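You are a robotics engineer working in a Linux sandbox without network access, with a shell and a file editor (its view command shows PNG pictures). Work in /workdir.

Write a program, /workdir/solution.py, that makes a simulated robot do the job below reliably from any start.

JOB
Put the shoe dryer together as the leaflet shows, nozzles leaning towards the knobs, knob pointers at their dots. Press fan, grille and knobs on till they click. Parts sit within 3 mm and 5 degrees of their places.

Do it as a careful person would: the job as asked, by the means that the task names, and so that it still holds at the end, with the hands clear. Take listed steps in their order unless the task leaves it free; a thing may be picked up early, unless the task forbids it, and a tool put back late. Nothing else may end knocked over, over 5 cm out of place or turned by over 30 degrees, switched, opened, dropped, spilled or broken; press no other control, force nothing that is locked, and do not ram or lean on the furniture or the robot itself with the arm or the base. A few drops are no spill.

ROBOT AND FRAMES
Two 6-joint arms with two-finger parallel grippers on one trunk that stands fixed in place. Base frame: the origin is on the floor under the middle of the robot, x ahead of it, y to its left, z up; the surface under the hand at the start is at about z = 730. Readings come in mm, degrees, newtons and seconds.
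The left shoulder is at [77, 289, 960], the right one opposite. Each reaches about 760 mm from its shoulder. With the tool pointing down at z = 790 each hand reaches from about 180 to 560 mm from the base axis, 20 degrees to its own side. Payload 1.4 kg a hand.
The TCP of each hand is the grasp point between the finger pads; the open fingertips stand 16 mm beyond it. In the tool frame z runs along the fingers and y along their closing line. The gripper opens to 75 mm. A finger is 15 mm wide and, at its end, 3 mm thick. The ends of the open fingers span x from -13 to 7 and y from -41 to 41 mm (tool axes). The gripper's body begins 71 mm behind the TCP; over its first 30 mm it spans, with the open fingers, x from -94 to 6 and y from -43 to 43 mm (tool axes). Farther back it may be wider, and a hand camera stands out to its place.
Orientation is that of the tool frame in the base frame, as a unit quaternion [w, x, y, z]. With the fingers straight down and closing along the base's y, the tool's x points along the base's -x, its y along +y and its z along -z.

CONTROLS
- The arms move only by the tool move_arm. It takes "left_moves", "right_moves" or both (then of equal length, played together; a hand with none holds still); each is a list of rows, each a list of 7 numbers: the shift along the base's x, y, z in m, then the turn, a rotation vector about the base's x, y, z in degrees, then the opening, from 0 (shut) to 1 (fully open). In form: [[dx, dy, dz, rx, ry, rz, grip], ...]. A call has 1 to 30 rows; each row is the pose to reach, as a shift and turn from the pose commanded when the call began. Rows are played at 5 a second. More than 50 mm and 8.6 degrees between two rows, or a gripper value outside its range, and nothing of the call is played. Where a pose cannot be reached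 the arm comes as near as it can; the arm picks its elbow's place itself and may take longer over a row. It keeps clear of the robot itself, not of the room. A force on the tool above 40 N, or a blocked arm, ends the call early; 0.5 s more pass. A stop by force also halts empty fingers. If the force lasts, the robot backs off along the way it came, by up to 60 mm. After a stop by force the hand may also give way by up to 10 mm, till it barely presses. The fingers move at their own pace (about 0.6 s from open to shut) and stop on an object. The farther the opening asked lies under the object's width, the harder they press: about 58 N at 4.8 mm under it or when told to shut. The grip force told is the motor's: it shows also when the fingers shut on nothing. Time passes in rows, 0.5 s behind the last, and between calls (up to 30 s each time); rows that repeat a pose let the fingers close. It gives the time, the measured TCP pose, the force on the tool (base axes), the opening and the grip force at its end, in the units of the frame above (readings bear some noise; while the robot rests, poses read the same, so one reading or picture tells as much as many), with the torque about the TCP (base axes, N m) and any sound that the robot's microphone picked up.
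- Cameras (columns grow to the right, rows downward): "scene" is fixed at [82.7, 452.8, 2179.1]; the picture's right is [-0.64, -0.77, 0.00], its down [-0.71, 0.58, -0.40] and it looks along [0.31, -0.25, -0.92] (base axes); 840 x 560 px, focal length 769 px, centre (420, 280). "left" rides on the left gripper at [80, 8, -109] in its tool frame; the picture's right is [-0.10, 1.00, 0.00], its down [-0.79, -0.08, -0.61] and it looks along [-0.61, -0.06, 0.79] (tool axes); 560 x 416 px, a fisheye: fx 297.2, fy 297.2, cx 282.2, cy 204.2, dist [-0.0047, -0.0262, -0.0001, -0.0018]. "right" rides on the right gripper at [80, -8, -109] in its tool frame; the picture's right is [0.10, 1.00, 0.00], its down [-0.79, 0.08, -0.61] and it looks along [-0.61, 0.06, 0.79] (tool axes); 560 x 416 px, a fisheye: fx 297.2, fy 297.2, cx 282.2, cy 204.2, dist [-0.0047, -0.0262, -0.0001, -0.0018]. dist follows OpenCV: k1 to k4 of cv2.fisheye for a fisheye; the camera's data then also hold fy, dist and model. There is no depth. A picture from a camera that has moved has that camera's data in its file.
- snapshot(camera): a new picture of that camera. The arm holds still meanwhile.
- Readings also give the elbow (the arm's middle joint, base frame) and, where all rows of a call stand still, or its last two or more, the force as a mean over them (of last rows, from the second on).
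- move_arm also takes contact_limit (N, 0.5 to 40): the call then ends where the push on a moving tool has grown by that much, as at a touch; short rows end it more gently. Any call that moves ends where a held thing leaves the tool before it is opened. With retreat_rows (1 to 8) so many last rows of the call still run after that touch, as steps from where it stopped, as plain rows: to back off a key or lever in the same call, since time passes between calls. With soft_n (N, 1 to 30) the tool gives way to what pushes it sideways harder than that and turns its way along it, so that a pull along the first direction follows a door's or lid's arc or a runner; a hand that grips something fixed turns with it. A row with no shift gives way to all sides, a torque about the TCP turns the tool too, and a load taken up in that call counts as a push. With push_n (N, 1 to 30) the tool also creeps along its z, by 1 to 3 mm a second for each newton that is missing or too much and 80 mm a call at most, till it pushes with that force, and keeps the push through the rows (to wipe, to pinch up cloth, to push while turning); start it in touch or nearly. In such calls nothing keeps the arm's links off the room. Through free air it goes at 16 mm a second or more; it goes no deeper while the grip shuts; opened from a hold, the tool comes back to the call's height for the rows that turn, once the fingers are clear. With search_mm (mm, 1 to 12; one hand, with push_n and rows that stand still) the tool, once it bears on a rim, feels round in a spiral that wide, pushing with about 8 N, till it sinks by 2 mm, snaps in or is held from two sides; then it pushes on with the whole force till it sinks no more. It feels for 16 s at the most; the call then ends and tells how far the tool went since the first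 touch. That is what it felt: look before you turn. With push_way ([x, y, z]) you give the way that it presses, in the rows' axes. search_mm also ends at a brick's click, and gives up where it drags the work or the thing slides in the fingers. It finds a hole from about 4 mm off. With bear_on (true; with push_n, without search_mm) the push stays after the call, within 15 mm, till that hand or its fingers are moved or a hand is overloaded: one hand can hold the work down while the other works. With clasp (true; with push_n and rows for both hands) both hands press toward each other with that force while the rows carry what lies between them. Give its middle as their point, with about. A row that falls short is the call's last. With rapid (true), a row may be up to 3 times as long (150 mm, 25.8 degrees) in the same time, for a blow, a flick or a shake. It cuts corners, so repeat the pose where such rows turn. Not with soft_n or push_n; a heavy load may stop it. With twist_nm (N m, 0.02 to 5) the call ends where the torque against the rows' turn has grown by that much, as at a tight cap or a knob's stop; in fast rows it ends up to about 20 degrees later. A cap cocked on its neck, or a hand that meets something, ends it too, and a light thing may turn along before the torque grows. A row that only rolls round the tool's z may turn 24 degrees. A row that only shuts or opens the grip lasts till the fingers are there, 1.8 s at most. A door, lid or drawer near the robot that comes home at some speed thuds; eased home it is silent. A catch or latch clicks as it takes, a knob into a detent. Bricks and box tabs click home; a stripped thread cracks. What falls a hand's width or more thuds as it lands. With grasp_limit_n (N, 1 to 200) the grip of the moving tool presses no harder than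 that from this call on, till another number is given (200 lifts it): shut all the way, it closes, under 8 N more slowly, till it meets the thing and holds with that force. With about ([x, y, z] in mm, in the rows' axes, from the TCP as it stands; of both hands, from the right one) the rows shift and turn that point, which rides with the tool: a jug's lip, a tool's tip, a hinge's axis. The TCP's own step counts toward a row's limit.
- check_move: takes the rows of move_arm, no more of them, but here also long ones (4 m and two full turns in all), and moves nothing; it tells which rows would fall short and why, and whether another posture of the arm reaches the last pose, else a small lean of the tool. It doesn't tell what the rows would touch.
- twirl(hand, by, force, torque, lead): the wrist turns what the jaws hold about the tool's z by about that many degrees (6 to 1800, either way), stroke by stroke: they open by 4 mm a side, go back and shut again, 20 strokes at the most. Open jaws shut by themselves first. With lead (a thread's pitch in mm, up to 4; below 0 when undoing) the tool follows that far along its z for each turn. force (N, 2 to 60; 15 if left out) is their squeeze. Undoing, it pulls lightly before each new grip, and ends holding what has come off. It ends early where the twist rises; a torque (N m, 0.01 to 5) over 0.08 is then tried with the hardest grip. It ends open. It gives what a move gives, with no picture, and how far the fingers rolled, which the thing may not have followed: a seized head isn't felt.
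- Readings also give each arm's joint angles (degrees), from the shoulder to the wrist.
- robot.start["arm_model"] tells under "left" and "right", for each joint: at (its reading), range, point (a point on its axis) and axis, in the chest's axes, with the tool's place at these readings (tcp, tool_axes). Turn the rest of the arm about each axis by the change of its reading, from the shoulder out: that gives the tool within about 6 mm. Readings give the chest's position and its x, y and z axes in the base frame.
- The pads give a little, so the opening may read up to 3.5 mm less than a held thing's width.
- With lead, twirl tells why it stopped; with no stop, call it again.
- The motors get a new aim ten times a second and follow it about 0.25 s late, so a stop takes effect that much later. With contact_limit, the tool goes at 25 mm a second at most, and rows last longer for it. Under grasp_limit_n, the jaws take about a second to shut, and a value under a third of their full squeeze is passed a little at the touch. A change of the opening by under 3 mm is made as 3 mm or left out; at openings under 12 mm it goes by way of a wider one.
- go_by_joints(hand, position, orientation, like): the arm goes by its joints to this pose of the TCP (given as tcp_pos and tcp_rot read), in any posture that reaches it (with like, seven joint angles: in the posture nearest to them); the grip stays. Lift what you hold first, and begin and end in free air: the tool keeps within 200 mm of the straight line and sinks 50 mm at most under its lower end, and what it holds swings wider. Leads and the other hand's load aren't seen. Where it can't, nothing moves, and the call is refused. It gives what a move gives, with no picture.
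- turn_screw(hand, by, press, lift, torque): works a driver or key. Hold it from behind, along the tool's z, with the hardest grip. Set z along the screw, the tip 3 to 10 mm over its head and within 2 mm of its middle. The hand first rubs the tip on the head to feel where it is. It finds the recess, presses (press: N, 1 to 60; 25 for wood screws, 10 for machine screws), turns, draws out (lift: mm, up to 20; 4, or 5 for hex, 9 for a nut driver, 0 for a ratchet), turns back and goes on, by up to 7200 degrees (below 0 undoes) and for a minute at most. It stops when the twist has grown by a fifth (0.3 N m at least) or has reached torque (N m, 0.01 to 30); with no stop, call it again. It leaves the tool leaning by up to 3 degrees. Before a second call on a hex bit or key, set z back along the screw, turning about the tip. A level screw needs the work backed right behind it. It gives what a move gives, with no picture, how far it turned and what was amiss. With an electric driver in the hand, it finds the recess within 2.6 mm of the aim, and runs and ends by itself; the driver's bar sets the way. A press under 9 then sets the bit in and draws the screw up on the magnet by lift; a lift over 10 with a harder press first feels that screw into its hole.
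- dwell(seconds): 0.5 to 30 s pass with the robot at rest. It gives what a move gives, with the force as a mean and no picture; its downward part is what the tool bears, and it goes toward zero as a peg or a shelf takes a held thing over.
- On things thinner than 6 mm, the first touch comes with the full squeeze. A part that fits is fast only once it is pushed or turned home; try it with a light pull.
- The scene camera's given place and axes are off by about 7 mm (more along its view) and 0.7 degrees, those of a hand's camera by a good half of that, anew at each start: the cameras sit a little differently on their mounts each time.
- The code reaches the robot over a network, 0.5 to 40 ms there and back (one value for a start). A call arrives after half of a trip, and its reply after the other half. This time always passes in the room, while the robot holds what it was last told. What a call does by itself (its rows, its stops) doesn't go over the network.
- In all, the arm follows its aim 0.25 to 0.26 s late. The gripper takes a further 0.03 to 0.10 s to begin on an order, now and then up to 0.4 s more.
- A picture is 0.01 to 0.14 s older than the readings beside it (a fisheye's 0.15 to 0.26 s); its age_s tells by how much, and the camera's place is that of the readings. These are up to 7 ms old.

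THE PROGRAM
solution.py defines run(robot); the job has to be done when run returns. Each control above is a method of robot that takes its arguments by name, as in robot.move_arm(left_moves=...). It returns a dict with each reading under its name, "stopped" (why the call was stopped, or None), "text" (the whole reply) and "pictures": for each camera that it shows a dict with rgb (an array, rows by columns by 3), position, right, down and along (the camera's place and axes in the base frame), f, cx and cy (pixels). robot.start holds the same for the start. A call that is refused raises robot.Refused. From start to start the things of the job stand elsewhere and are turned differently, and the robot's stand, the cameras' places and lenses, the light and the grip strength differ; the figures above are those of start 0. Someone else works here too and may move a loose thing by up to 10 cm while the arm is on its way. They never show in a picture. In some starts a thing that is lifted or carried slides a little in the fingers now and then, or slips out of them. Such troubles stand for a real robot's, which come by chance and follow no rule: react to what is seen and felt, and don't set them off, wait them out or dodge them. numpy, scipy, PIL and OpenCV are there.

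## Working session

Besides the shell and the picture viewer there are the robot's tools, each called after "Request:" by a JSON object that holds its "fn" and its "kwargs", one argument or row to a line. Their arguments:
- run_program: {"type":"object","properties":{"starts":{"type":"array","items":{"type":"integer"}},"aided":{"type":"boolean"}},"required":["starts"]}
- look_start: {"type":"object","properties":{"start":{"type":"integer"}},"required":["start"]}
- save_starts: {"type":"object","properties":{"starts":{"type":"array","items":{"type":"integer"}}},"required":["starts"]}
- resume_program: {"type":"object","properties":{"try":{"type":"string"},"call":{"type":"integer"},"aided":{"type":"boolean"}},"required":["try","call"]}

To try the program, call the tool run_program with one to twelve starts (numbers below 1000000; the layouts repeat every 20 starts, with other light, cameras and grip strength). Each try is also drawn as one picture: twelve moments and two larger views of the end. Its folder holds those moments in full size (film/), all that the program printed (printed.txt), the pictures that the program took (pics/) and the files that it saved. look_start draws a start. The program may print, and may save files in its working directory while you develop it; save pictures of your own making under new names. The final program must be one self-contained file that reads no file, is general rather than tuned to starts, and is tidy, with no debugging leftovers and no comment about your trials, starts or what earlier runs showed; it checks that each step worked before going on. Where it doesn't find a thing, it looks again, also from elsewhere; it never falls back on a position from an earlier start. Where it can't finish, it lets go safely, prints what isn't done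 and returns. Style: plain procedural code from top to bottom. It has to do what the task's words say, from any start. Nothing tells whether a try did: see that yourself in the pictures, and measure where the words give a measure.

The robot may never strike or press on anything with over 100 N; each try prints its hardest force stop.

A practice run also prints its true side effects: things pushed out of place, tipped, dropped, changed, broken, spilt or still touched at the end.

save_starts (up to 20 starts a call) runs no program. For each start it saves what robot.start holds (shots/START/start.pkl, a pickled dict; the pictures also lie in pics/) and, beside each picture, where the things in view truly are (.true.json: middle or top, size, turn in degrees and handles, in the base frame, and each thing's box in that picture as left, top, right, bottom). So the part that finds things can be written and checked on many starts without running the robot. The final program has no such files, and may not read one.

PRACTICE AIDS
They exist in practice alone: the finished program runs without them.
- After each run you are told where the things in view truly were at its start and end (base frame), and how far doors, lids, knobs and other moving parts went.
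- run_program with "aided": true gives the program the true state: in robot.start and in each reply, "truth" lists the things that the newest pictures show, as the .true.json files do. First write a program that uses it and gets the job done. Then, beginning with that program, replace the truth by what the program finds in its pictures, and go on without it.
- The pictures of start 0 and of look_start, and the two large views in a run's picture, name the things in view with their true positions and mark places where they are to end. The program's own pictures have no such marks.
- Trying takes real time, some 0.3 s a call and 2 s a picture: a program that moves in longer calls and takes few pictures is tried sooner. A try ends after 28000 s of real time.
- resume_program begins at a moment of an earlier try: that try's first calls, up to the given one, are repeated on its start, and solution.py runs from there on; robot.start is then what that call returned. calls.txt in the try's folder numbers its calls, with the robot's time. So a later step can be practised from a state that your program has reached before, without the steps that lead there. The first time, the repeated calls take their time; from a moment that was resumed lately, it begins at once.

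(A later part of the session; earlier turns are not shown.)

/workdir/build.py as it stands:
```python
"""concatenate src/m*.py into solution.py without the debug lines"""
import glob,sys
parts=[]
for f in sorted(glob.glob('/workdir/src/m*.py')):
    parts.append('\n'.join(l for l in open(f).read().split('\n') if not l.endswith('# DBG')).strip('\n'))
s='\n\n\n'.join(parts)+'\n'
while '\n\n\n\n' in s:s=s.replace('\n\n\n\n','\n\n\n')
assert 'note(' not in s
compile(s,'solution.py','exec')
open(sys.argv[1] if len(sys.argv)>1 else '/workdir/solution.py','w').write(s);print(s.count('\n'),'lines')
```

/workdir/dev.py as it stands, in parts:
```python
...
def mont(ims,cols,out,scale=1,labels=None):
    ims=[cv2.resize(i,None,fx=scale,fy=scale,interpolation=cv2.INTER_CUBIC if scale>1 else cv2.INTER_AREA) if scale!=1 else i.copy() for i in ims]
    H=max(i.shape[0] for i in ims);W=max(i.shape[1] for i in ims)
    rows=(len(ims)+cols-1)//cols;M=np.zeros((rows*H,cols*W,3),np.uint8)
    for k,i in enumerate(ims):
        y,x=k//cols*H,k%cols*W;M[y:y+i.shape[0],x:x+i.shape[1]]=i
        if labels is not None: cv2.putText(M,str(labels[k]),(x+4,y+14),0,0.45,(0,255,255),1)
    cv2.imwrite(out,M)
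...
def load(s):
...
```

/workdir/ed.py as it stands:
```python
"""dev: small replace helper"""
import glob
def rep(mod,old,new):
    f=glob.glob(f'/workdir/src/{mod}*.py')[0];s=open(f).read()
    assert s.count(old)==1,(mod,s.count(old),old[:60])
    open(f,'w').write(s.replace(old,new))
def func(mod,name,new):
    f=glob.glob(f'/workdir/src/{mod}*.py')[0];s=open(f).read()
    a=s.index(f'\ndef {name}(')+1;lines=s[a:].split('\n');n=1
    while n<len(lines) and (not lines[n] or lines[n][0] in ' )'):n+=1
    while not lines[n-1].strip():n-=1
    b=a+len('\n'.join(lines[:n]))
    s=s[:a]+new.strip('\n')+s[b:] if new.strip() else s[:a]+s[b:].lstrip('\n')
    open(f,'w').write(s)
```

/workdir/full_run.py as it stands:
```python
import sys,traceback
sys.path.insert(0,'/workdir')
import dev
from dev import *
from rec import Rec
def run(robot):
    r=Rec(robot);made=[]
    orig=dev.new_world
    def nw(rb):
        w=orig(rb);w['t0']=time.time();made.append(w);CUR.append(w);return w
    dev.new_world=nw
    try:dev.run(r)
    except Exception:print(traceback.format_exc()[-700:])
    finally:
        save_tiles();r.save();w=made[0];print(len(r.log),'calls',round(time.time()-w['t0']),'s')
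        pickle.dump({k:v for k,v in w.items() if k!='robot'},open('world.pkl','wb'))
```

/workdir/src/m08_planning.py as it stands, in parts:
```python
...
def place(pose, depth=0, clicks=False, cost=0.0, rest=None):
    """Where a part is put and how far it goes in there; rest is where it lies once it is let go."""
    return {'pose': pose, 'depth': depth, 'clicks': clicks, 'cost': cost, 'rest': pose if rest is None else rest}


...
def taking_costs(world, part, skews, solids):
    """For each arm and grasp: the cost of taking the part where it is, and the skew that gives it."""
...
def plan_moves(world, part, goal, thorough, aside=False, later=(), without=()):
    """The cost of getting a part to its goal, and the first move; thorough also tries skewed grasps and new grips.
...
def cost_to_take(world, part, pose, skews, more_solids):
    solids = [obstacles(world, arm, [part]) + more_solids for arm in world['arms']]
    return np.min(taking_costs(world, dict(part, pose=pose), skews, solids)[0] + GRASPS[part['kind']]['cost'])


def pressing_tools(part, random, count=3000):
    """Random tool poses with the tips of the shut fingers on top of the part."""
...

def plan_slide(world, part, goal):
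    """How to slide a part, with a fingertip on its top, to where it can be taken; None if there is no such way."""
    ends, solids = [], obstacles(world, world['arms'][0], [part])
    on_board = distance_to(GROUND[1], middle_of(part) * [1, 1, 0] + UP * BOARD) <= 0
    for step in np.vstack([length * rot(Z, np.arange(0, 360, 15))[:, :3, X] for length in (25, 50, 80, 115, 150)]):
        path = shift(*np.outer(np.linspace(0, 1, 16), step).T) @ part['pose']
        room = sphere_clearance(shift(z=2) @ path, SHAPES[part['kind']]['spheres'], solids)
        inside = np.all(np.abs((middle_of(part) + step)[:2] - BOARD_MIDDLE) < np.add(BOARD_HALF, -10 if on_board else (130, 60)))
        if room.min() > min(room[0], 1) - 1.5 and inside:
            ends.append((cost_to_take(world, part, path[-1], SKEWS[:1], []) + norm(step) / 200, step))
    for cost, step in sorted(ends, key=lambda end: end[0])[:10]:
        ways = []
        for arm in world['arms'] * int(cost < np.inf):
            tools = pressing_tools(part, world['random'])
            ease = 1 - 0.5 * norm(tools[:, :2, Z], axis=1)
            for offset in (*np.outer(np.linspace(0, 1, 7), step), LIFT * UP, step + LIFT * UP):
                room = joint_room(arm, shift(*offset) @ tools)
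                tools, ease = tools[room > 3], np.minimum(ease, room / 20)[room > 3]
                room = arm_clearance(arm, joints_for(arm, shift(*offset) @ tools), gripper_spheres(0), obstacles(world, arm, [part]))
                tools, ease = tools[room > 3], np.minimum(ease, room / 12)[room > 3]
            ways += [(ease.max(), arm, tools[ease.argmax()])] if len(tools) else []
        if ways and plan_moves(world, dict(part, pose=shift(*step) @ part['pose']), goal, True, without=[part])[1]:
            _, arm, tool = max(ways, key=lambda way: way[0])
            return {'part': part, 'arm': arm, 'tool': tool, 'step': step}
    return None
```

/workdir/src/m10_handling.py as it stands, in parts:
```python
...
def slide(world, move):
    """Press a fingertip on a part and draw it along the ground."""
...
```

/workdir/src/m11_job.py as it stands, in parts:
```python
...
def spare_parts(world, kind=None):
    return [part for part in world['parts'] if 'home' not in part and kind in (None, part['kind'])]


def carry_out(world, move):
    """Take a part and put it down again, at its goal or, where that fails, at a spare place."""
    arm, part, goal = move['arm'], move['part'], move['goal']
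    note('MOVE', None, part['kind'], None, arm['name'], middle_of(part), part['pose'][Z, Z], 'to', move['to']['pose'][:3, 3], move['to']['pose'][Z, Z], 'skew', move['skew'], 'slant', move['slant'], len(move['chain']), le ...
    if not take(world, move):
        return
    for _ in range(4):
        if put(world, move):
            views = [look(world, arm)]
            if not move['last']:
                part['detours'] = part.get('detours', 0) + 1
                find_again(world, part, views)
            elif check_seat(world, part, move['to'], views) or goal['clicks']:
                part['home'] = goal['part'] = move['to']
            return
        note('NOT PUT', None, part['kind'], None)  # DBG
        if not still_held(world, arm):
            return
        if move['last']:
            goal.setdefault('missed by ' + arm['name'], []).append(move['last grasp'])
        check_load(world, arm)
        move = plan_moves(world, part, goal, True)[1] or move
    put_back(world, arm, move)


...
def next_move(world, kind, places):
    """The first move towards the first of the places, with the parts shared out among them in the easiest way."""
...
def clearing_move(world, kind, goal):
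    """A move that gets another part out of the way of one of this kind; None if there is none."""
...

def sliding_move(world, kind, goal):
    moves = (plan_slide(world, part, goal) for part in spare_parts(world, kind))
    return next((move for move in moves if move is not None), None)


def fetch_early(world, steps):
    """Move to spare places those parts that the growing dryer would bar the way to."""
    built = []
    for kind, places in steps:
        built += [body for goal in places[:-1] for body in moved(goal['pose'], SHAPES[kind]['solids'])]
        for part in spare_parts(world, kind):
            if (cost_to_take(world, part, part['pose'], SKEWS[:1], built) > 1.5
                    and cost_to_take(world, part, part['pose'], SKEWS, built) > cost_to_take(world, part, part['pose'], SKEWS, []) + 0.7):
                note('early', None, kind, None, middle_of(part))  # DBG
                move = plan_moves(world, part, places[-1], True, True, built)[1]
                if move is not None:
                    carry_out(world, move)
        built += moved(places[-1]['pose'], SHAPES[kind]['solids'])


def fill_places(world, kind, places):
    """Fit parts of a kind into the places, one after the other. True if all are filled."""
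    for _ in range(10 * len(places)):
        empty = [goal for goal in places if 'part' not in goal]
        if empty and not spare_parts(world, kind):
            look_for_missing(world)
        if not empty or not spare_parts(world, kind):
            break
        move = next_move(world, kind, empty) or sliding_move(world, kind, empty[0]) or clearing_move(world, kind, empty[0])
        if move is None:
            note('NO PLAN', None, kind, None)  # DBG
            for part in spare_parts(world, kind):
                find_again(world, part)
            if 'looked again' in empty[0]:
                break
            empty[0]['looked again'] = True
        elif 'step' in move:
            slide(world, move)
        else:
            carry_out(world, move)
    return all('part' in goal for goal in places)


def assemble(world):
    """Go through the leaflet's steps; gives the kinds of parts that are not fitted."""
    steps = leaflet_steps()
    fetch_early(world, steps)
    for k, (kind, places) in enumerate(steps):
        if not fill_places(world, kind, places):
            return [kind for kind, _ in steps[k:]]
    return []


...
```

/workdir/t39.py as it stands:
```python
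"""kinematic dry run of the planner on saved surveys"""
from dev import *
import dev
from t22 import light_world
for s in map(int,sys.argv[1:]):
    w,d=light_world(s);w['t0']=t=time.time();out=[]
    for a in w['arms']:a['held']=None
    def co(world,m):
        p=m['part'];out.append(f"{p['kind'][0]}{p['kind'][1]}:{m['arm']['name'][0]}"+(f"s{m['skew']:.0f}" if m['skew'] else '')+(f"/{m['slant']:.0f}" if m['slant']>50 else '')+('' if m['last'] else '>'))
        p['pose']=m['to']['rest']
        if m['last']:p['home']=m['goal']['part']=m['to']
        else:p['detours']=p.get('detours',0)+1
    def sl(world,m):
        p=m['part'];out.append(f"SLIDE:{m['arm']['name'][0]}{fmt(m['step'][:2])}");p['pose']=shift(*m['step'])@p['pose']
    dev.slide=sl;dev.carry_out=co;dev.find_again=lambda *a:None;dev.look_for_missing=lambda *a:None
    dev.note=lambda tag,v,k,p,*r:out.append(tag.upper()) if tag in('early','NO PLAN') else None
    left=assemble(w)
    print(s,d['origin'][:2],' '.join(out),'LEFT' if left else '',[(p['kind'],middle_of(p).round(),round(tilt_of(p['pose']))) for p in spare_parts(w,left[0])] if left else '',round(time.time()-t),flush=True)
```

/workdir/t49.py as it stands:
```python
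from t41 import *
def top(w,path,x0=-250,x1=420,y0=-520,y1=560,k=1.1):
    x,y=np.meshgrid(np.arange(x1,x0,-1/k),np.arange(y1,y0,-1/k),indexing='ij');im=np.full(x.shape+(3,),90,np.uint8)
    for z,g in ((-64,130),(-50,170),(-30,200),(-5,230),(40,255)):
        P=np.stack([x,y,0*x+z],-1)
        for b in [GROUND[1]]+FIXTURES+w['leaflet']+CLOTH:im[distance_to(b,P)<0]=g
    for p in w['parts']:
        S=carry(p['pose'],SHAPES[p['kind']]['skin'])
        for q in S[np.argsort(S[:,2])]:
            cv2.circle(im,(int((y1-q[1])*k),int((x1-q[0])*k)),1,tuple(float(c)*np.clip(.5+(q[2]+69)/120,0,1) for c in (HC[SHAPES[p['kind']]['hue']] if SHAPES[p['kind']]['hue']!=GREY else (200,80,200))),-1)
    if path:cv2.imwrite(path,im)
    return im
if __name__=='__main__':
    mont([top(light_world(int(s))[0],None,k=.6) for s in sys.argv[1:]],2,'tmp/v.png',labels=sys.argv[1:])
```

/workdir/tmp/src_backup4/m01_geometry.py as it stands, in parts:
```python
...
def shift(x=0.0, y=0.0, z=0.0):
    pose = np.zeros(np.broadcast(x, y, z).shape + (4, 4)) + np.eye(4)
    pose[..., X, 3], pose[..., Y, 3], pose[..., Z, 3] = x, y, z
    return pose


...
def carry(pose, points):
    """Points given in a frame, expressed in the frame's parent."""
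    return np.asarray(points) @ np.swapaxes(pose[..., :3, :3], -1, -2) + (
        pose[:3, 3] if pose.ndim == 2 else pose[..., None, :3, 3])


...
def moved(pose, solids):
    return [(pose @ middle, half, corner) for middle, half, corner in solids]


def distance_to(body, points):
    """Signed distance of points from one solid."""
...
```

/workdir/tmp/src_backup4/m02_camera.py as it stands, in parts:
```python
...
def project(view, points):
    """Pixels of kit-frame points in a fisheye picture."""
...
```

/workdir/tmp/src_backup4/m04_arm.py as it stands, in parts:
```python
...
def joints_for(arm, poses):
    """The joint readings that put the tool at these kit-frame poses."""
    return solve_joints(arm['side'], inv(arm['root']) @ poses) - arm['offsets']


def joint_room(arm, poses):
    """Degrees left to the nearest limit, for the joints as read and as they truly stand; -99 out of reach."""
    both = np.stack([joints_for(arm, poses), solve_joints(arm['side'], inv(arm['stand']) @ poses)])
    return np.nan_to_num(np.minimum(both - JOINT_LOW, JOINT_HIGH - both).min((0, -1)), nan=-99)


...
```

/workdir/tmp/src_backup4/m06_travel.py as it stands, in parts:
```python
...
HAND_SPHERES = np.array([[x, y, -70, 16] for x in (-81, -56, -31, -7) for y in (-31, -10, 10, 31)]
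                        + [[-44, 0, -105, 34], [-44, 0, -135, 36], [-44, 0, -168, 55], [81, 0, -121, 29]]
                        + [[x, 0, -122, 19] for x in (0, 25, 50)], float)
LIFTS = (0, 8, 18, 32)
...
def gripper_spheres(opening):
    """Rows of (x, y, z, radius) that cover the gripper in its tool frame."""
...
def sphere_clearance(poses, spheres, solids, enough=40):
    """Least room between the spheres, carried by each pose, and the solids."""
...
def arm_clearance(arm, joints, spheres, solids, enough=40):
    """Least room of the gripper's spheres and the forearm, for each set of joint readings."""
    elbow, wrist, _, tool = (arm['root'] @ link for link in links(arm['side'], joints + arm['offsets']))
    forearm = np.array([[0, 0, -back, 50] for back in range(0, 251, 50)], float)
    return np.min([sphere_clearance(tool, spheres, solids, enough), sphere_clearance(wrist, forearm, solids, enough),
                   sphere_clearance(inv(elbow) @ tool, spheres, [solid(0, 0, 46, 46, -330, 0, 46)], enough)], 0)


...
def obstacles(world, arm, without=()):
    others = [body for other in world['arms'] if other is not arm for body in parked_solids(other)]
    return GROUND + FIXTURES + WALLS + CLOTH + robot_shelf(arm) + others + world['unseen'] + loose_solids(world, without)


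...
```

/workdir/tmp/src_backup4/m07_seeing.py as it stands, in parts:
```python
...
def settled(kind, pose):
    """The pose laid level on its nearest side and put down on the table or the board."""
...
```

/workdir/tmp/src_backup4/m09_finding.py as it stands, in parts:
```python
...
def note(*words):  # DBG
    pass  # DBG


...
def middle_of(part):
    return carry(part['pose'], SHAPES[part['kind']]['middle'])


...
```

View /workdir/tmp/v.png

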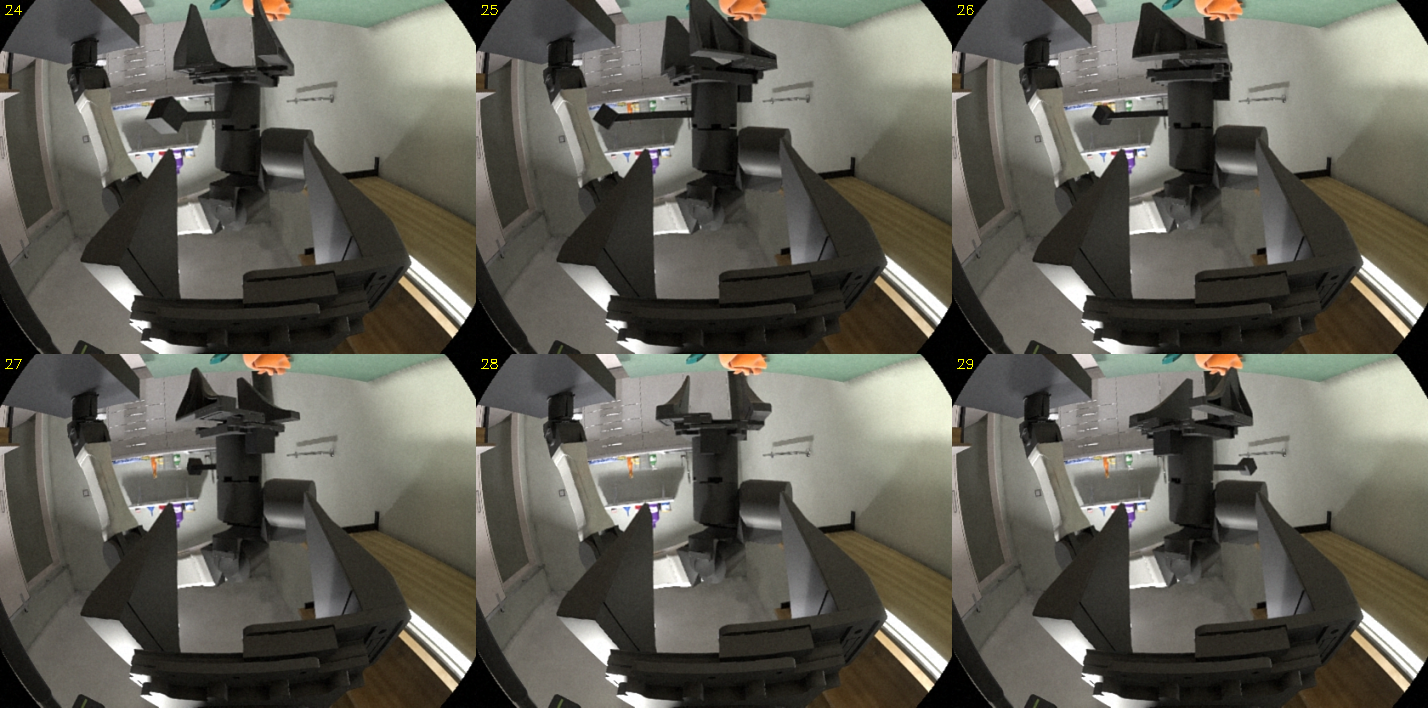

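```bash
cd /workdir; cat > t50.py <<'E'
from dev import *
pics,K,masks=pickle.load(open('tmp/cal6.pkl','rb'));ims=[]
for i in (24,25,26,29):
    p=pics[i];im=np.ascontiguousarray(p['rgb'][...,::-1]);v={'pose':p['Cm'],'focal':np.array([p['f'],p['fy']]),'centre':np.array([p['cx'],p['cy']]),'dist':p['dist']}
    T=p['T']['right'];c0=project(v,carry(T,[[50,-8,-121]]))[0];k=4
    t=cv2.resize(cv2.getRectSubPix(im,(150,100),tuple(map(float,c0))),None,fx=k,fy=k,interpolation=cv2.INTER_CUBIC)
    for x,y,z,r in ((81,-8,-121,22),(55,-4,-121,13),(35,-4,-121,13),(15,-4,-121,13)):
        P=carry(T,[[x,y,z]]);u=(project(v,P)[0]-c0+[74.5,49.5])*k;cv2.circle(t,tuple(np.round(u).astype(int)),int(r/norm(P[0]-v['pose'][:3,3])*p['f']*k),(0,255,255),1)
    ims.append(t)
mont(ims,2,'tmp/v.png',scale=.8)
E
python3 t50.py
```

```text
(no output)
```

View /workdir/tmp/v.png

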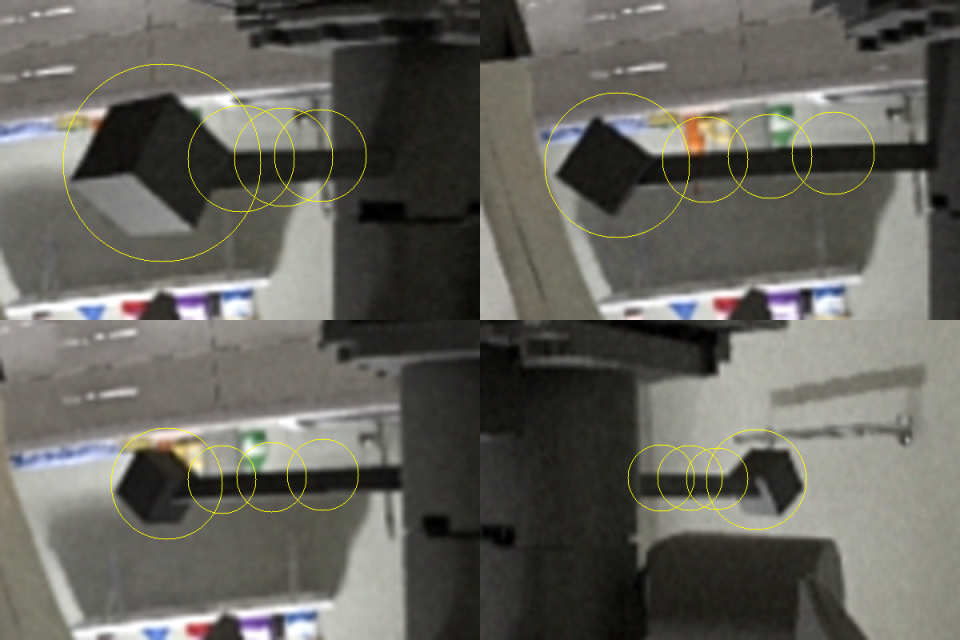

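```bash
cd /workdir; python3 - <<'E'
from ed import *
rep('m06',"""[[-44, 0, -105, 34], [-44, 0, -135, 36], [-44, 0, -168, 55], [81, 0, -121, 29]]
                        + [[x, 0, -122, 19] for x in (0, 25, 50)], float)""","""[[-44, 0, -105, 34], [-44, 0, -135, 36], [-44, 0, -168, 55]]
                        + [[82, y, -121, 21.5] for y in (-8, 8)] + [[x, 0, -122, 15] for x in (-5, 15, 35, 55)], float)""")
func('m08','plan_slide','''
def free_slides(world, part):
    """The shifts by which a part can slide over the ground, at most brushing what stands there."""
    solids, steps = obstacles(world, world['arms'][0], [part]), []
    on_board = distance_to(GROUND[1], middle_of(part) * [1, 1, 0] + UP * BOARD) <= 0
    limits = np.add(BOARD_HALF, -10 if on_board else (130, 60))
    lengths = np.arange(0, 321, 5)
    for way in rot(Z, np.arange(0, 360, 10))[:, :3, X]:
        path = shift(*np.outer(lengths, way).T + 3 * UP[:, None]) @ part['pose']
        room = sphere_clearance(path, SHAPES[part['kind']]['spheres'], solids)
        free = np.minimum.accumulate(room) > min(room[0], 0) - 3
        steps += [length * way for length in (20, 40, 70, 105, 150, 220, 320) if free[length // 5]
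                  and np.all(np.abs((middle_of(part) + length * way)[:2] - BOARD_MIDDLE) < limits)]
    return steps


def sliding_tool(world, part, step):
    """The arm and the tool's pose that slide a part most easily by this shift; None if no arm can."""
    ways = []
    for arm in world['arms']:
        tools, solids = pressing_tools(part, world['random']), obstacles(world, arm, [part])
        ease = 1 - 0.5 * norm(tools[:, :2, Z], axis=1)
        for offset in (*np.outer(np.linspace(0, 1, 7), step), LIFT * UP, step + LIFT * UP):
            room = joint_room(arm, shift(*offset) @ tools)
            tools, ease = tools[room > 3], np.minimum(ease, room / 20)[room > 3]
            room = arm_clearance(arm, joints_for(arm, shift(*offset) @ tools), gripper_spheres(0), solids)
            tools, ease = tools[room > 3], np.minimum(ease, room / 12)[room > 3]
        ways += [(ease.max(), arm, tools[ease.argmax()])] if len(tools) else []
    return max(ways, key=lambda way: way[0])[1:] if ways else None


def plan_slide(world, part, goal):
    """How to slide a part, with a fingertip on its top, towards where it can be taken; None if there is no way."""
    steps = free_slides(world, part)
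    for skews in (SKEWS[:1], [skew for skew in SKEWS if skew[0] < 22]):
        costs = [cost_to_take(world, part, shift(*step) @ part['pose'], skews, []) + norm(step) / 150 for step in steps]
        for k in np.argsort(costs)[:min(np.isfinite(costs).sum(), 8)]:
            if plan_moves(world, dict(part, pose=shift(*steps[k]) @ part['pose']), goal, True, without=[part])[1]:
                for step in np.outer([1, 0.6, 0.35, 0.2], steps[k]):
                    way = sliding_tool(world, part, step) if norm(step) > 19 else None
                    if way is not None:
                        return {'part': part, 'arm': way[0], 'tool': way[1], 'step': step}
    return None
''')
E
python3 - <<'E'
# complete the saved finding list of layout 12 for the dry run
from dev import *
F,leaf=pickle.load(open('tmp/found12.pkl','rb'))
if sum(f['kind']=='long duct' for f in F)<4:
    g=dict([f for f in F if f['kind']=='long duct'][0]);g['pose']=shift(-55,483,-69+18)@rot(Z,60)@rot(X,90)@rot(Z,90)@shift(z=-51);g['pose']=settled('long duct',g['pose']);F.append(g);pickle.dump((F,leaf),open('tmp/found12.pkl','wb'))
E
(timeout 560 python3 t39.py 12 10  > tmp/a.txt 2>&1 &  timeout 560 python3 t39.py 0 4 > tmp/b.txt 2>&1; wait); cat tmp/a.txt tmp/b.txt
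```

```text
12 [549. -59.] EARLY lo:rs28/80> fa:r du:r gr:r ca:l/55 ca:l> ca:r he:r ti:r lo:l/85> lo:l/50 lo:l/95> lo:r/60 lo:l lo:r SLIDE:l[-35.0 60.6] sh:ls21/130> sh:r/60 NO PLAN NO PLAN LEFT [(np.str_('short duct'), array([189.,  98., -56.]), 90)] 134
10 [449.  41.] fa:l du:r gr:l ca:l ca:l he:l ti:l lo:l lo:l/120> lo:r/55 lo:l lo:l/85 sh:l/120> sh:r/65 sh:r/55 no:r> no:r> no:l no:r no:l SLIDE:r[-105.0 0.0] no:rs21/50> no:l   52
0 [499.  -9.] fa:r du:r gr:l ca:l ca:l he:l ti:r lo:l lo:ls15/60 SLIDE:l[-37.6 13.7] lo:ls33/125> lo:r/55 lo:ls33/135> lo:r/55 sh:l sh:r no:r/130> no:r> no:r/72 no:r no:l no:r   44
4 [449.  41.] fa:l du:r gr:l ca:l ca:l SLIDE:l[-12.2 68.9] he:rs30/100> he:l ti:l lo:l lo:ls21/115> lo:r/50 lo:l lo:ls15/120> lo:r/55 sh:l sh:r no:r no:r no:r no:r   51
```

```bash
cd /workdir; python3 - <<'E'
from ed import *
func('m08','cost_to_take','''
def cost_to_take(world, part, pose, skews, more_solids=(), without=()):
    solids = [obstacles(world, arm, [part, *without]) + list(more_solids) for arm in world['arms']]
    return np.min(taking_costs(world, dict(part, pose=pose), skews, solids)[0] + GRASPS[part['kind']]['cost'])
''')
rep('m08',"shift(*step) @ part['pose'], skews, [])","shift(*step) @ part['pose'], skews)")
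func('m11','fetch_early','''
def early_move(world, part, goal, built, gone):
    """A move for a part that would be hard to take once these solids are built and those parts gone; else None."""
    if cost_to_take(world, part, part['pose'], SKEWS[:1], built, gone) < 1.5:
        return None
    now, later = cost_to_take(world, part, part['pose'], SKEWS), cost_to_take(world, part, part['pose'], SKEWS, built, gone)
    move = plan_moves(world, part, goal, True, True, built)[1] if later > now + 0.7 else None
    return move or (plan_slide(world, part, goal) if later == np.inf else None)


def fetch_early(world, steps):
    """Move to spare places those parts that the growing dryer would bar the way to."""
    built, gone = [], []
    for kind, places in steps:
        built += [body for goal in places[:-1] for body in moved(goal['pose'], SHAPES[kind]['solids'])]
        for _ in range(3 * len(places)):
            move = first_of(early_move(world, part, places[-1], built, gone) for part in spare_parts(world, kind))
            if move is None:
                break
            note('early', None, kind, None, middle_of(move['part']))  # DBG
            carry_out(world, move)
        built += moved(places[-1]['pose'], SHAPES[kind]['solids'])
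        gone += spare_parts(world, kind)
''')
func('m11','sliding_move','')
rep('m11',"""def carry_out(world, move):
    \"\"\"Take a part and put it down again, at its goal or, where that fails, at a spare place.\"\"\"
    arm, part, goal""","""def first_of(moves):
    return next((move for move in moves if move is not None), None)


def carry_out(world, move):
    \"\"\"Slide a part, or take it and put it down again: at its goal or, where that fails, at a spare place.\"\"\"
    if 'step' in move:
        return slide(world, move)
    arm, part, goal""")
rep('m11',"""        move = next_move(world, kind, empty) or sliding_move(world, kind, empty[0]) or clearing_move(world, kind, empty[0])
""","""        move = (next_move(world, kind, empty) or first_of(plan_slide(world, part, empty[0]) for part in spare_parts(world, kind))
                or clearing_move(world, kind, empty[0]))
""")
rep('m11',"""        elif 'step' in move:
            slide(world, move)
""","")
rep('m11',"""    fetch_early(world, steps)
    for k, (kind, places) in enumerate(steps):
""","""    for k, (kind, places) in enumerate(steps):
        if k == 0 or kind == 'long duct':
            fetch_early(world, steps[k:])
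""")
s=open('t39.py').read()
s=s.replace("    def co(world,m):\n","    def co(world,m):\n        if 'step' in m:return sl(world,m)\n")
open('t39.py','w').write(s)
E
(timeout 560 python3 t39.py 12 10 7 8 > tmp/a.txt 2>&1 &  timeout 560 python3 t39.py 0 4 9 3 14 > tmp/b.txt 2>&1; wait); cat tmp/a.txt tmp/b.txt
```

```text
12 [549. -59.] EARLY lo:rs28/80> EARLY SLIDE:l[-35.0 60.6] EARLY SLIDE:l[-6.4 36.2] EARLY SLIDE:l[-18.2 103.4] fa:r du:r gr:r ca:l/55 ca:l> ca:r he:r ti:r lo:l/85> lo:l/55 lo:l/90> lo:r/55 lo:l lo:r sh:ls21/130> sh:l/130> sh:r/60 sh:r/55 no:r> no:rs41> no:l/54 no:r no:l no:rs15/135> no:r/61   84
10 [449.  41.] EARLY SLIDE:r[-105.0 0.0] fa:l du:r gr:l ca:l ca:l he:l ti:l lo:l lo:l/120> lo:r/55 lo:l lo:l/85 sh:l/120> sh:r/65 sh:r/55 no:r> no:l/90> no:r> no:l no:r no:l no:r> no:l   76
7 [449.  91.] EARLY sh:l/120> fa:r du:r gr:l ca:l ca:l he:l ti:l lo:l lo:l lo:l lo:l sh:l sh:r/50 no:l no:r/105> no:l> no:r no:r> no:l no:r   48
8 [399.  41.] EARLY sh:l/115> fa:l du:r gr:l ca:l ca:l he:r ti:r lo:l/70 lo:l/95> lo:l/55 lo:l lo:l sh:l sh:r/65 no:ls33/66 no:rs21 no:r no:r   36
0 [499.  -9.] EARLY SLIDE:l[-39.4 6.9] EARLY lo:ls32/135> fa:r du:r gr:l ca:l ca:l he:l ti:r lo:l lo:ls33/125> lo:r/55 lo:l lo:r/70 sh:l sh:r no:r/130> no:r> no:l no:r/68 no:r no:r   49
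4 [449.  41.] fa:l du:r gr:l ca:l ca:l SLIDE:l[-12.2 68.9] he:rs30/100> he:l ti:l lo:l lo:ls21/115> lo:r/50 lo:l lo:ls15/120> lo:r/55 sh:l sh:r no:r no:r no:r no:r   60
9 [499.  91.] EARLY sh:l> fa:l du:r gr:l ca:l ca:l he:l ti:l lo:l/90> lo:ls33/125> lo:l lo:l/50 lo:l lo:r/50 sh:l sh:r no:rs32/110> no:r/50> no:l no:r no:r no:r   65
3 [499.  -9.] fa:r du:r gr:l ca:l ca:l he:l ti:r/90> ti:r lo:l/85> lo:l/55 lo:ls14/130> lo:r/55 lo:l lo:l/105> lo:l/50 sh:l sh:l/65 no:r> no:r> no:l no:r> no:rs30 no:l no:r   66
14 [499.  41.] fa:l du:r gr:l ca:l ca:r he:l ti:l lo:l lo:l/115> lo:r/55 lo:l lo:l/70 sh:l sh:ls30/110> sh:r/55 no:r/59> no:r/68> no:l/61 no:r> no:r no:l no:l   37
```

```bash
cd /workdir
cat solution.py; cp solution.py stub.py
```

```text
import sys;sys.path.insert(0,"/workdir")
from full_run import run
```

Request:
{"fn": "run_program", "kwargs": {
  "starts": [10,12,0,4],
  "aided": true
}}

```text
start 10: the program ran to its end; ended at 2333 s after 1327 calls; force stops 1, the hardest at 40 N; side effects: none; picture: runs/025_start10/film.png
truly, at the start (base frame, mm): long duct middle [625.0, 398.0, 747.0], turned 94.0 degrees; dryer nozzle middle [605.0, -135.0, 773.0], turned -30.0 degrees; long duct middle [595.0, 317.0, 781.0], turned 104.0 degrees; dryer nozzle middle [502.0, -339.0, 784.0], turned 95.0 degrees; long duct middle [389.0, 215.0, 792.0], turned 157.0 degrees; dryer nozzle middle [463.0, -130.0, 752.0], turned 89.0 degrees; long duct middle [321.0, 524.0, 744.0], turned -6.0 degrees; dryer nozzle middle [408.0, -223.0, 784.0], turned 86.0 degrees; short duct middle [656.0, 219.0, 748.0], turned -160.0 degrees; charcoal cartridge middle [264.0, 354.0, 763.0], turned 93.0 degrees; short duct middle [597.0, 98.0, 769.0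], turned -95.0 degrees; charcoal cartridge middle [308.0, 332.0, 763.0], turned -21.0 degrees; dust filter middle [279.0, -313.0, 748.0], turned -62.0 degrees; heat knob middle [287.0, 89.0, 750.0], turned -20.0 degrees; timer knob middle [287.0, -24.0, 750.0], turned 101.0 degrees; fan wheel middle [245.0, -111.0, 751.0], turned 19.0 degrees
truly, at the end (base frame, mm): long duct middle [498.0, -57.0, 832.0], turned 90.0 degrees; dryer nozzle middle [485.0, -58.0, 969.0], turned -90.0 degrees; long duct middle [498.0, 139.0, 832.0], turned 90.0 degrees; dryer nozzle middle [387.0, -57.0, 909.0], turned -90.0 degrees; long duct middle [400.0, 139.0, 832.0], turned 90.0 degrees; dryer nozzle middle [387.0, 139.0, 909.0], turned -90.0 degrees; long duct middle [400.0, -57.0, 832.0], turned -90.0 degrees; dryer nozzle middle [485.0, 140.0, 969.0], turned -90.0 degrees; short duct middle [498.0, -58.0, 905.0], turned -90.0 degrees; charcoal cartridge middle [466.0, -17.0, 793.0], turned -91.0 degrees; short duct middle [498.0, 140.0, 905.0], turned -90.0 degrees; charcoal cartridge middle [466.0, 99.0, 793.0], turned 90.0 degrees; dust filter middle [470.0, 40.0, 796.0], turned -84.0 degrees; heat knob middle [392.0, 73.0, 808.0], turned -91.0 degrees; timer knob middle [392.0, 9.0, 808.0], turned -91.0 degrees; fan grille middle [470.0, 41.0, 808.0], turned -80.0 degrees
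The shoe dryer is put together.
1328 calls 1381 s

start 12: the program ran to its end; ended at 3223 s after 1833 calls; force stops 0; side effects: dryer nozzle3 on the floor; picture: runs/025_start12/film.png
truly, at the start (base frame, mm): long duct middle [559.0, 275.0, 782.0], turned 75.0 degrees; dryer nozzle middle [723.0, -249.0, 773.0], turned 86.0 degrees; long duct middle [594.0, 203.0, 769.0], turned 147.0 degrees; dryer nozzle middle [795.0, -378.0, 754.0], turned -124.0 degrees; long duct middle [720.0, -14.0, 781.0], turned -113.0 degrees; dryer nozzle middle [564.0, -248.0, 786.0], turned -1.0 degrees; long duct middle [494.0, 424.0, 748.0], turned -126.0 degrees; dryer nozzle middle [527.0, -356.0, 784.0], turned 29.0 degrees; short duct middle [735.0, 39.0, 744.0], turned -103.0 degrees; charcoal cartridge middle [494.0, 248.0, 763.0], turned -93.0 degrees; short duct middle [753.0, 167.0, 744.0], turned 47.0 degrees; charcoal cartridge middle [389.0, 208.0, 763.0], turned -70.0 degrees; dust filter middle [368.0, -427.0, 748.0], turned 43.0 degrees; heat knob middle [393.0, 29.0, 750.0], turned 83.0 degrees; timer knob middle [416.0, -143.0, 750.0], turned -2.0 degrees; fan wheel middle [410.0, -217.0, 753.0], turned 161.0 degrees
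truly, at the end (base frame, mm): long duct middle [500.0, -157.0, 832.0], turned 90.0 degrees; dryer nozzle middle [584.0, 38.0, 969.0], turned -88.0 degrees; long duct middle [598.0, -157.0, 832.0], turned -90.0 degrees; dryer nozzle middle [487.0, 39.0, 909.0], turned -90.0 degrees; long duct middle [500.0, 39.0, 832.0], turned -91.0 degrees; dryer nozzle middle [583.0, -158.0, 969.0], turned -90.0 degrees; long duct middle [598.0, 39.0, 832.0], turned 90.0 degrees; dryer nozzle middle [294.0, 183.0, 11.0], turned -150.0 degrees; short duct middle [598.0, 39.0, 905.0], turned -89.0 degrees; charcoal cartridge middle [565.0, -117.0, 793.0], turned -90.0 degrees; short duct middle [597.0, -158.0, 905.0], turned 90.0 degrees; charcoal cartridge middle [566.0, -1.0, 793.0], turned -90.0 degrees; dust filter middle [569.0, -59.0, 796.0], turned 119.0 degrees; heat knob middle [492.0, -27.0, 808.0], turned -89.0 degrees; timer knob middle [492.0, -91.0, 808.0], turned -90.0 degrees; fan grille middle [570.0, -59.0, 808.0], turned 149.0 degrees
Not fitted: nozzle
1834 calls 1912 s

start 0: the program ran to its end; ended at 918 s after 471 calls; force stops 0; side effects: none; picture: runs/025_start0/film.png
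truly, at the start (base frame, mm): long duct middle [598.0, 379.0, 792.0], turned 178.0 degrees; dryer nozzle middle [701.0, -236.0, 749.0], turned -166.0 degrees; long duct middle [715.0, 108.0, 749.0], turned -178.0 degrees; dryer nozzle middle [533.0, -356.0, 784.0], turned -2.0 degrees; long duct middle [703.0, 57.0, 744.0], turned 63.0 degrees; dryer nozzle middle [451.0, -279.0, 784.0], turned -48.0 degrees; long duct middle [455.0, 334.0, 792.0], turned 98.0 degrees; dryer nozzle middle [466.0, -380.0, 784.0], turned 73.0 degrees; short duct middle [407.0, 231.0, 780.0], turned -44.0 degrees; charcoal cartridge middle [528.0, 337.0, 763.0], turned 179.0 degrees; short duct middle [311.0, 204.0, 780.0], turned -8.0 degrees; charcoal cartridge middle [633.0, 200.0, 752.0], turned -10.0 degrees; dust filter middle [353.0, -364.0, 748.0], turned 118.0 degrees; heat knob middle [340.0, 93.0, 750.0], turned -178.0 degrees; timer knob middle [332.0, -90.0, 750.0], turned 112.0 degrees; fan wheel middle [338.0, -236.0, 753.0], turned 59.0 degrees
truly, at the end (base frame, mm): long duct middle [598.0, 379.0, 792.0], turned 178.0 degrees; dryer nozzle middle [701.0, -236.0, 749.0], turned -166.0 degrees; long duct middle [720.0, 111.0, 749.0], turned 179.0 degrees; dryer nozzle middle [533.0, -356.0, 784.0], turned -2.0 degrees; long duct middle [376.0, -158.0, 755.0], turned 37.0 degrees; dryer nozzle middle [451.0, -279.0, 784.0], turned -47.0 degrees; long duct middle [455.0, 334.0, 792.0], turned 98.0 degrees; dryer nozzle middle [466.0, -380.0, 784.0], turned 73.0 degrees; short duct middle [407.0, 231.0, 780.0], turned -44.0 degrees; charcoal cartridge middle [528.0, 337.0, 763.0], turned 179.0 degrees; short duct middle [311.0, 204.0, 780.0], turned -8.0 degrees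; charcoal cartridge middle [633.0, 200.0, 752.0], turned -10.0 degrees; dust filter middle [519.0, -9.0, 796.0], turned -143.0 degrees; heat knob middle [340.0, 93.0, 750.0], turned -178.0 degrees; timer knob middle [332.0, -90.0, 750.0], turned 112.0 degrees; fan grille middle [520.0, -9.0, 808.0], turned 34.0 degrees
Not fitted: cartridge, heat knob, timer knob, long duct, short duct, nozzle
472 calls 580 s

start 4: the program ran to its end; ended at 1361 s after 796 calls; force stops 0; side effects: none; picture: runs/025_start4/film.png
truly, at the start (base frame, mm): long duct middle [608.0, 430.0, 781.0], turned 87.0 degrees; dryer nozzle middle [525.0, -174.0, 786.0], turned -90.0 degrees; long duct middle [528.0, 311.0, 794.0], turned -90.0 degrees; dryer nozzle middle [551.0, -239.0, 784.0], turned -68.0 degrees; long duct middle [659.0, 70.0, 748.0], turned 22.0 degrees; dryer nozzle middle [351.0, -177.0, 784.0], turned 24.0 degrees; long duct middle [382.0, 360.0, 792.0], turned 111.0 degrees; dryer nozzle middle [430.0, -299.0, 786.0], turned -90.0 degrees; short duct middle [314.0, 92.0, 780.0], turned -96.0 degrees; charcoal cartridge middle [281.0, 371.0, 763.0], turned 156.0 degrees; short duct middle [608.0, 324.0, 769.0], turned -105.0 degrees; charcoal cartridge middle [609.0, 262.0, 752.0], turned -133.0 degrees; dust filter middle [258.0, -288.0, 748.0], turned 135.0 degrees; heat knob middle [230.0, 124.0, 742.0], turned -94.0 degrees; timer knob middle [268.0, -72.0, 750.0], turned -160.0 degrees; fan wheel middle [256.0, -167.0, 753.0], turned 6.0 degrees
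truly, at the end (base frame, mm): long duct middle [400.0, -57.0, 832.0], turned 89.0 degrees; dryer nozzle middle [485.0, 139.0, 969.0], turned -90.0 degrees; long duct middle [498.0, 139.0, 832.0], turned -90.0 degrees; dryer nozzle middle [484.0, -58.0, 969.0], turned -90.0 degrees; long duct middle [498.0, -57.0, 832.0], turned 90.0 degrees; dryer nozzle middle [386.0, -57.0, 909.0], turned -90.0 degrees; long duct middle [400.0, 139.0, 832.0], turned 90.0 degrees; dryer nozzle middle [387.0, 139.0, 909.0], turned -90.0 degrees; short duct middle [498.0, -58.0, 905.0], turned -90.0 degrees; charcoal cartridge middle [466.0, 99.0, 793.0], turned 91.0 degrees; short duct middle [498.0, 139.0, 905.0], turned -90.0 degrees; charcoal cartridge middle [466.0, -17.0, 793.0], turned 90.0 degrees; dust filter middle [470.0, 41.0, 796.0], turned -98.0 degrees; heat knob middle [392.0, 73.0, 808.0], turned -89.0 degrees; timer knob middle [392.0, 9.0, 808.0], turned -89.0 degrees; fan grille middle [470.0, 41.0, 808.0], turned -103.0 degrees
The shoe dryer is put together.
797 calls 921 s
```

```bash
cd /workdir; grep -v -E '^(found|  stroke|  press)' runs/025_start0/notes.txt | cut -c1-175 | head -90
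```

```text
fingers left [0.1 0.3 -1.7] 87
fingers right [0.7 1.4 0.3] 86
early long duct [203.3 66.5 -56.4]
SLIDE long duct left [203.3 66.5 -56.4] [10.0 -17.3 0.0] [0.6 -0.3 -0.7] 79
check long duct [-0.0 0.9 0.0 0.3 -1.0 -0.5] 0.41 0.49 ERR[0.2 0.2 -0.0] tilt 90/90 #0
slid long duct [-0.3 -4.0 -1.1 -0.3 -0.7 -1.0] [-3.3 1.4 3.7]
closer long duct [-9.1 2.5 2.6 -4.0 2.0 -1.0] 0.59 3 ERR[1.7 2.6 2.6] tilt 90/90 #1
closer long duct [-11.1 -0.9 8.6 85.9 -42.4 -2.4] 0.52 5 ERR[-0.2 -0.6 6.2] tilt 92/90 #2
early long duct [201.9 48.6 -48.4]
MOVE long duct left [201.9 48.6 -48.4] -0.04 to [-152.7 -101.6 -40.1] 0.00 skew 31.76 slant 140.00 2 98 198.64
check long duct [-0.7 -0.4 -1.5 -0.4 -1.1 0.4] 0.07 -0.01 ERR[-0.7 -0.8 5.7] tilt 91/90 #3
closer long duct [-0.7 0.3 -4.5 70.1 -38.8 -2.2] 0.55 3 ERR[-0.8 -0.3 3.3] tilt 91/90 #4
closer long duct [0.2 0.7 -7.6 71.6 -39.9 -0.4] 0.56 5 ERR[0.5 1.0 1.5] tilt 89/90 #5
early long duct [202.1 49.4 -52.8]
MOVE long duct left [202.1 49.4 -52.8] 0.01 to [-158.8 -104.3 -44.1] 0.00 skew 20.52 slant 130.00 2 113 226.39
check long duct [0.1 0.2 -0.9 -0.5 -0.6 -0.2] 0.30 0.30 ERR[0.5 1.1 1.2] tilt 89/90 #6
shut long duct 29.60 29.20 [-0.9 0.6 -0.2] [-3.0 1.3 1.0]
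load long duct [-0.2 -0.5 -0.2 0.0] 0.12 0.13 slip 0.42 [-0.0 0.0 -3.4 10.0] SLIPPED False ERR[-6.2 -9.6 4.1] tilt 89/91 #7
load long duct [0.1 -0.2 -0.0 -0.2] 0.34 0.50 slip 0.51 [0.7 -0.2 -0.9 -0.2]  True ERR[-9.5 -4.6 -5.3] tilt 89/82 #8
load long duct [-0.5 0.3 -0.3 0.5] 0.39 0.50 slip 0.54 [-1.2 0.2 0.2 0.7]  False ERR[-10.3 -3.3 -3.7] tilt 90/83 #9
closer long duct [3.1 -4.9 1.7 9.9 -12.7 10.6] 0.59 3 ERR[-0.7 -0.5 0.4] tilt 91/90 #10
closer long duct [4.9 -3.4 -0.5 -96.0 150.7 -0.0] 0.78 5 ERR[0.5 0.4 -0.5] tilt 90/90 #11
plan fan wheel 1.98 [2.0]
MOVE fan wheel right [-161.0 -228.3 -48.9] 1.00 to [21.0 -0.0 -38.5] 1.00 skew 0.00 slant 25.00 1 155 269.75
check fan wheel [0.1 0.8 0.1 0.6 0.4 0.3] 0.64 0.80 ERR[0.4 0.5 0.7] tilt 0/0 #12
shut fan wheel 14.00 15.30 [-0.6 0.8 -0.1] [0.1 0.3 0.8]
load fan wheel [-0.0 -0.3 -0.4 -0.0] 0.50 0.62 slip 0.69 [0.7 -0.4 -1.7 0.7]  True ERR[0.8 -0.2 -0.4] tilt 1/1 #13
load fan wheel [0.3 -0.0 -0.2 0.0] 0.58 0.71 slip 0.74 [0.6 -0.1 -0.7 0.4]  True ERR[-0.2 -0.1 -0.1] tilt 0/0 #14
load fan wheel [0.1 -0.1 -0.2 0.1] 0.41 0.49 slip 0.61 [1.7 -0.2 -2.0 0.6]  True ERR[-0.4 -0.3 0.8] tilt 0/0 #15
landed fan wheel [-0.4 -2.6 -6.8 -0.2 0.5 -0.3] [5.1 3.1 0.0]
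seat fan wheel [-0.3 -0.2 -0.3 0.0 -0.6 0.0] 0.59 0.64 rivals [4.4 6.3 7.2 0.9] ERR[-0.4 -0.2 -0.3] tilt 1/0 #16
seat fan wheel [-0.0 -0.1 -0.2 -0.1 -0.2 0.0] 0.69 0.85 rivals [3.8 3.8 4.1 3.9 3.7] ERR[-0.1 -0.0 -0.2] tilt 0/0 #17
plan dust filter 2.17 [2.2]
MOVE dust filter right [-145.2 -354.0 -53.9] 1.00 to [21.0 0.0 -10.0] 1.00 skew 0.00 slant 25.00 1 196 305.30
check dust filter [-0.3 -0.3 -1.0 0.3 0.2 -0.4] 0.68 0.85 ERR[0.1 -0.3 -0.5] tilt 0/0 #18
shut dust filter 14.40 14.98 [0.8 -2.2 0.1] [-0.1 1.0 10.7]
load dust filter [-1.3 -1.0 0.4 1.0] 0.44 0.56 slip 0.89 [-2.8 -0.3 2.9 0.1] SLIPPED False ERR[-1.3 0.1 0.3] tilt 4/3 #19
load dust filter [0.0 -0.1 0.2 -0.1] 0.72 0.89 slip 0.89 [-0.1 -0.0 0.4 -0.2]  True ERR[0.8 0.4 -0.1] tilt 0/1 #20
load dust filter [0.1 -0.0 0.1 0.1] 0.73 0.89 slip 0.89 [0.1 -0.0 0.0 0.2]  True ERR[0.6 -0.1 -0.2] tilt 0/1 #21
landed dust filter [0.5 -2.6 -8.3 -0.1 0.5 -0.3] [-2.4 -2.1 0.5]
seat dust filter [-0.1 -0.3 -0.2 0.2 -1.0 -0.1] 0.68 0.76 rivals [5.6 5.4 5.5] ERR[0.8 -0.3 -0.4] tilt 1/0 #22
plan grille 1.77 [1.8]
MOVE grille left [-183.7 288.5 -50.0] 1.00 to [21.0 0.0 -5.8] 1.00 skew 0.00 slant 30.00 1 223 329.83
check grille [-0.1 -1.0 0.2 -0.9 0.5 -0.3] 0.54 0.65 #23
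shut grille 20.70 19.80 [0.6 0.4 0.1] [0.4 0.9 3.6]
load grille [0.3 -0.1 0.4 -0.2] 0.50 0.62 slip 0.61 [-0.2 -0.2 1.1 -0.6]  True ERR[-0.3 -0.5 0.1] tilt 2/1 #24
load grille [0.0 0.0 0.2 -0.3] 0.41 0.53 slip 0.54 [-0.1 0.1 0.5 -0.6]  True #25
load grille [0.0 -0.1 -0.1 0.2] 0.57 0.74 slip 0.74 [0.1 -0.1 -0.2 0.3]  True #26
landed grille [-3.0 1.8 -2.4 0.6 0.8 -0.2] [-4.3 3.6 4.6]
loaded grille [-2.2 1.2 -1.0 0.4 0.6 -0.2]
correct grille 2.70 -0.50
load grille [-0.4 0.9 0.0 1.0] 0.35 0.42 slip 0.69 [-1.8 -0.2 3.4 0.7] SLIPPED True #27
load grille [-0.0 -0.1 0.1 -0.1] 0.56 0.75 slip 0.74 [-0.1 -0.1 0.1 -0.2]  True #28
landed grille [-0.3 3.4 -1.2 0.4 0.4 0.1] [3.7 -3.6 4.0]
loaded grille [-1.4 0.9 -0.6 0.3 0.4 -0.1]
STOP left stopped in row 3 (left hand): the arm was blocked; the commanded pose is now the measured one [17.3 0.9 26.1] [0.3 -0.3 2.8] []
seat grille [0.6 -0.7 -0.3 -0.9 -0.9 0.0] 0.49 0.65 rivals [3.4] #29
plan cartridge 2.12 [2.1 1.9]
MOVE cartridge left [28.9 345.6 -37.2] 1.00 to [17.0 58.0 -28.0] 1.00 skew 0.00 slant 25.00 1 289 403.56
check cartridge [0.0 0.0 0.0 0.0 0.0 0.0] 0.00 0.00 ERR[-0.1 0.2 -0.4] tilt 0/0 #30
closer cartridge [0.4 -0.2 -0.2 0.0 -0.4 -0.2] 1.00 3 ERR[0.1 0.1 -0.7] tilt 1/0 #31
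plan cartridge 2.14 [2.1 1.9]
MOVE cartridge left [29.2 345.4 -37.4] 1.00 to [17.0 58.0 -28.0] 1.00 skew 0.00 slant 25.00 1 298 411.45
check cartridge [0.0 0.0 0.0 0.0 0.0 0.0] 0.00 0.00 ERR[0.1 0.1 -0.7] tilt 1/0 #32
closer cartridge [-0.1 0.0 0.1 -0.1 0.1 -0.0] 0.96 3 ERR[0.1 0.1 -0.6] tilt 0/0 #33
plan cartridge 2.13 [2.1 1.9]
MOVE cartridge left [29.1 345.5 -37.3] 1.00 to [17.0 58.0 -28.0] 1.00 skew 0.00 slant 25.00 1 307 419.92
check cartridge [0.0 0.0 0.0 0.0 0.0 0.0] 0.00 0.00 ERR[0.1 0.1 -0.6] tilt 0/0 #34
closer cartridge [-0.6 0.1 0.2 0.2 0.8 0.1] 0.99 3 ERR[-0.2 0.1 -0.3] tilt 1/0 #35
plan cartridge 2.09 [2.1 1.9]
MOVE cartridge left [28.8 345.5 -37.1] 1.00 to [17.0 58.0 -28.0] 1.00 skew 0.00 slant 25.00 1 316 429.54
check cartridge [0.0 0.0 0.0 0.0 0.0 0.0] 0.00 0.00 ERR[-0.2 0.1 -0.3] tilt 1/0 #36
closer cartridge [0.5 2.2 0.3 3.4 -0.9 0.3] 0.91 3 ERR[-0.0 0.9 -0.1] tilt 4/0 #37
plan cartridge 2.16 [2.2 1.9]
MOVE cartridge left [29.0 346.4 -36.9] 1.00 to [17.0 58.0 -28.0] 1.00 skew 0.00 slant 25.00 1 325 438.63
check cartridge [0.0 0.0 0.0 0.0 0.0 0.0] 0.00 0.00 ERR[-0.0 0.9 -0.1] tilt 4/0 #38
closer cartridge [0.1 -2.1 -0.2 -3.4 0.0 -0.4] 0.96 3 ERR[0.1 0.1 -0.2] tilt 1/0 #39
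plan cartridge 2.13 [2.1 1.9]
MOVE cartridge left [29.1 345.5 -37.0] 1.00 to [17.0 58.0 -28.0] 1.00 skew 0.00 slant 25.00 1 334 447.69
check cartridge [0.0 0.0 0.0 0.0 0.0 0.0] 0.00 0.00 ERR[0.1 0.1 -0.2] tilt 1/0 #40
closer cartridge [0.1 -0.4 0.1 -0.8 -0.4 -0.3] 0.92 3 ERR[0.0 -0.0 -0.1] tilt 1/0 #41
plan cartridge 2.15 [2.2 1.9]
MOVE cartridge left [29.1 345.4 -36.8] 1.00 to [17.0 58.0 -28.0] 1.00 skew 0.00 slant 25.00 1 343 455.91
check cartridge [0.0 0.0 0.0 0.0 0.0 0.0] 0.00 0.00 ERR[0.0 -0.0 -0.1] tilt 1/0 #42
closer cartridge [-0.5 0.5 -0.3 0.6 0.8 0.4] 0.95 3 ERR[-0.1 0.2 -0.4] tilt 0/0 #43
plan cartridge 2.12 [2.1 1.9]
MOVE cartridge left [28.9 345.6 -37.2] 1.00 to [17.0 58.0 -28.0] 1.00 skew 0.00 slant 25.00 1 352 463.69
check cartridge [0.0 0.0 0.0 0.0 0.0 0.0] 0.00 0.00 ERR[-0.1 0.2 -0.4] tilt 0/0 #44
closer cartridge [0.5 -0.2 -0.2 -0.4 -0.6 -0.1] 0.98 3 ERR[0.1 0.1 -0.6] tilt 0/0 #45
plan cartridge 2.15 [2.2 1.9]
```

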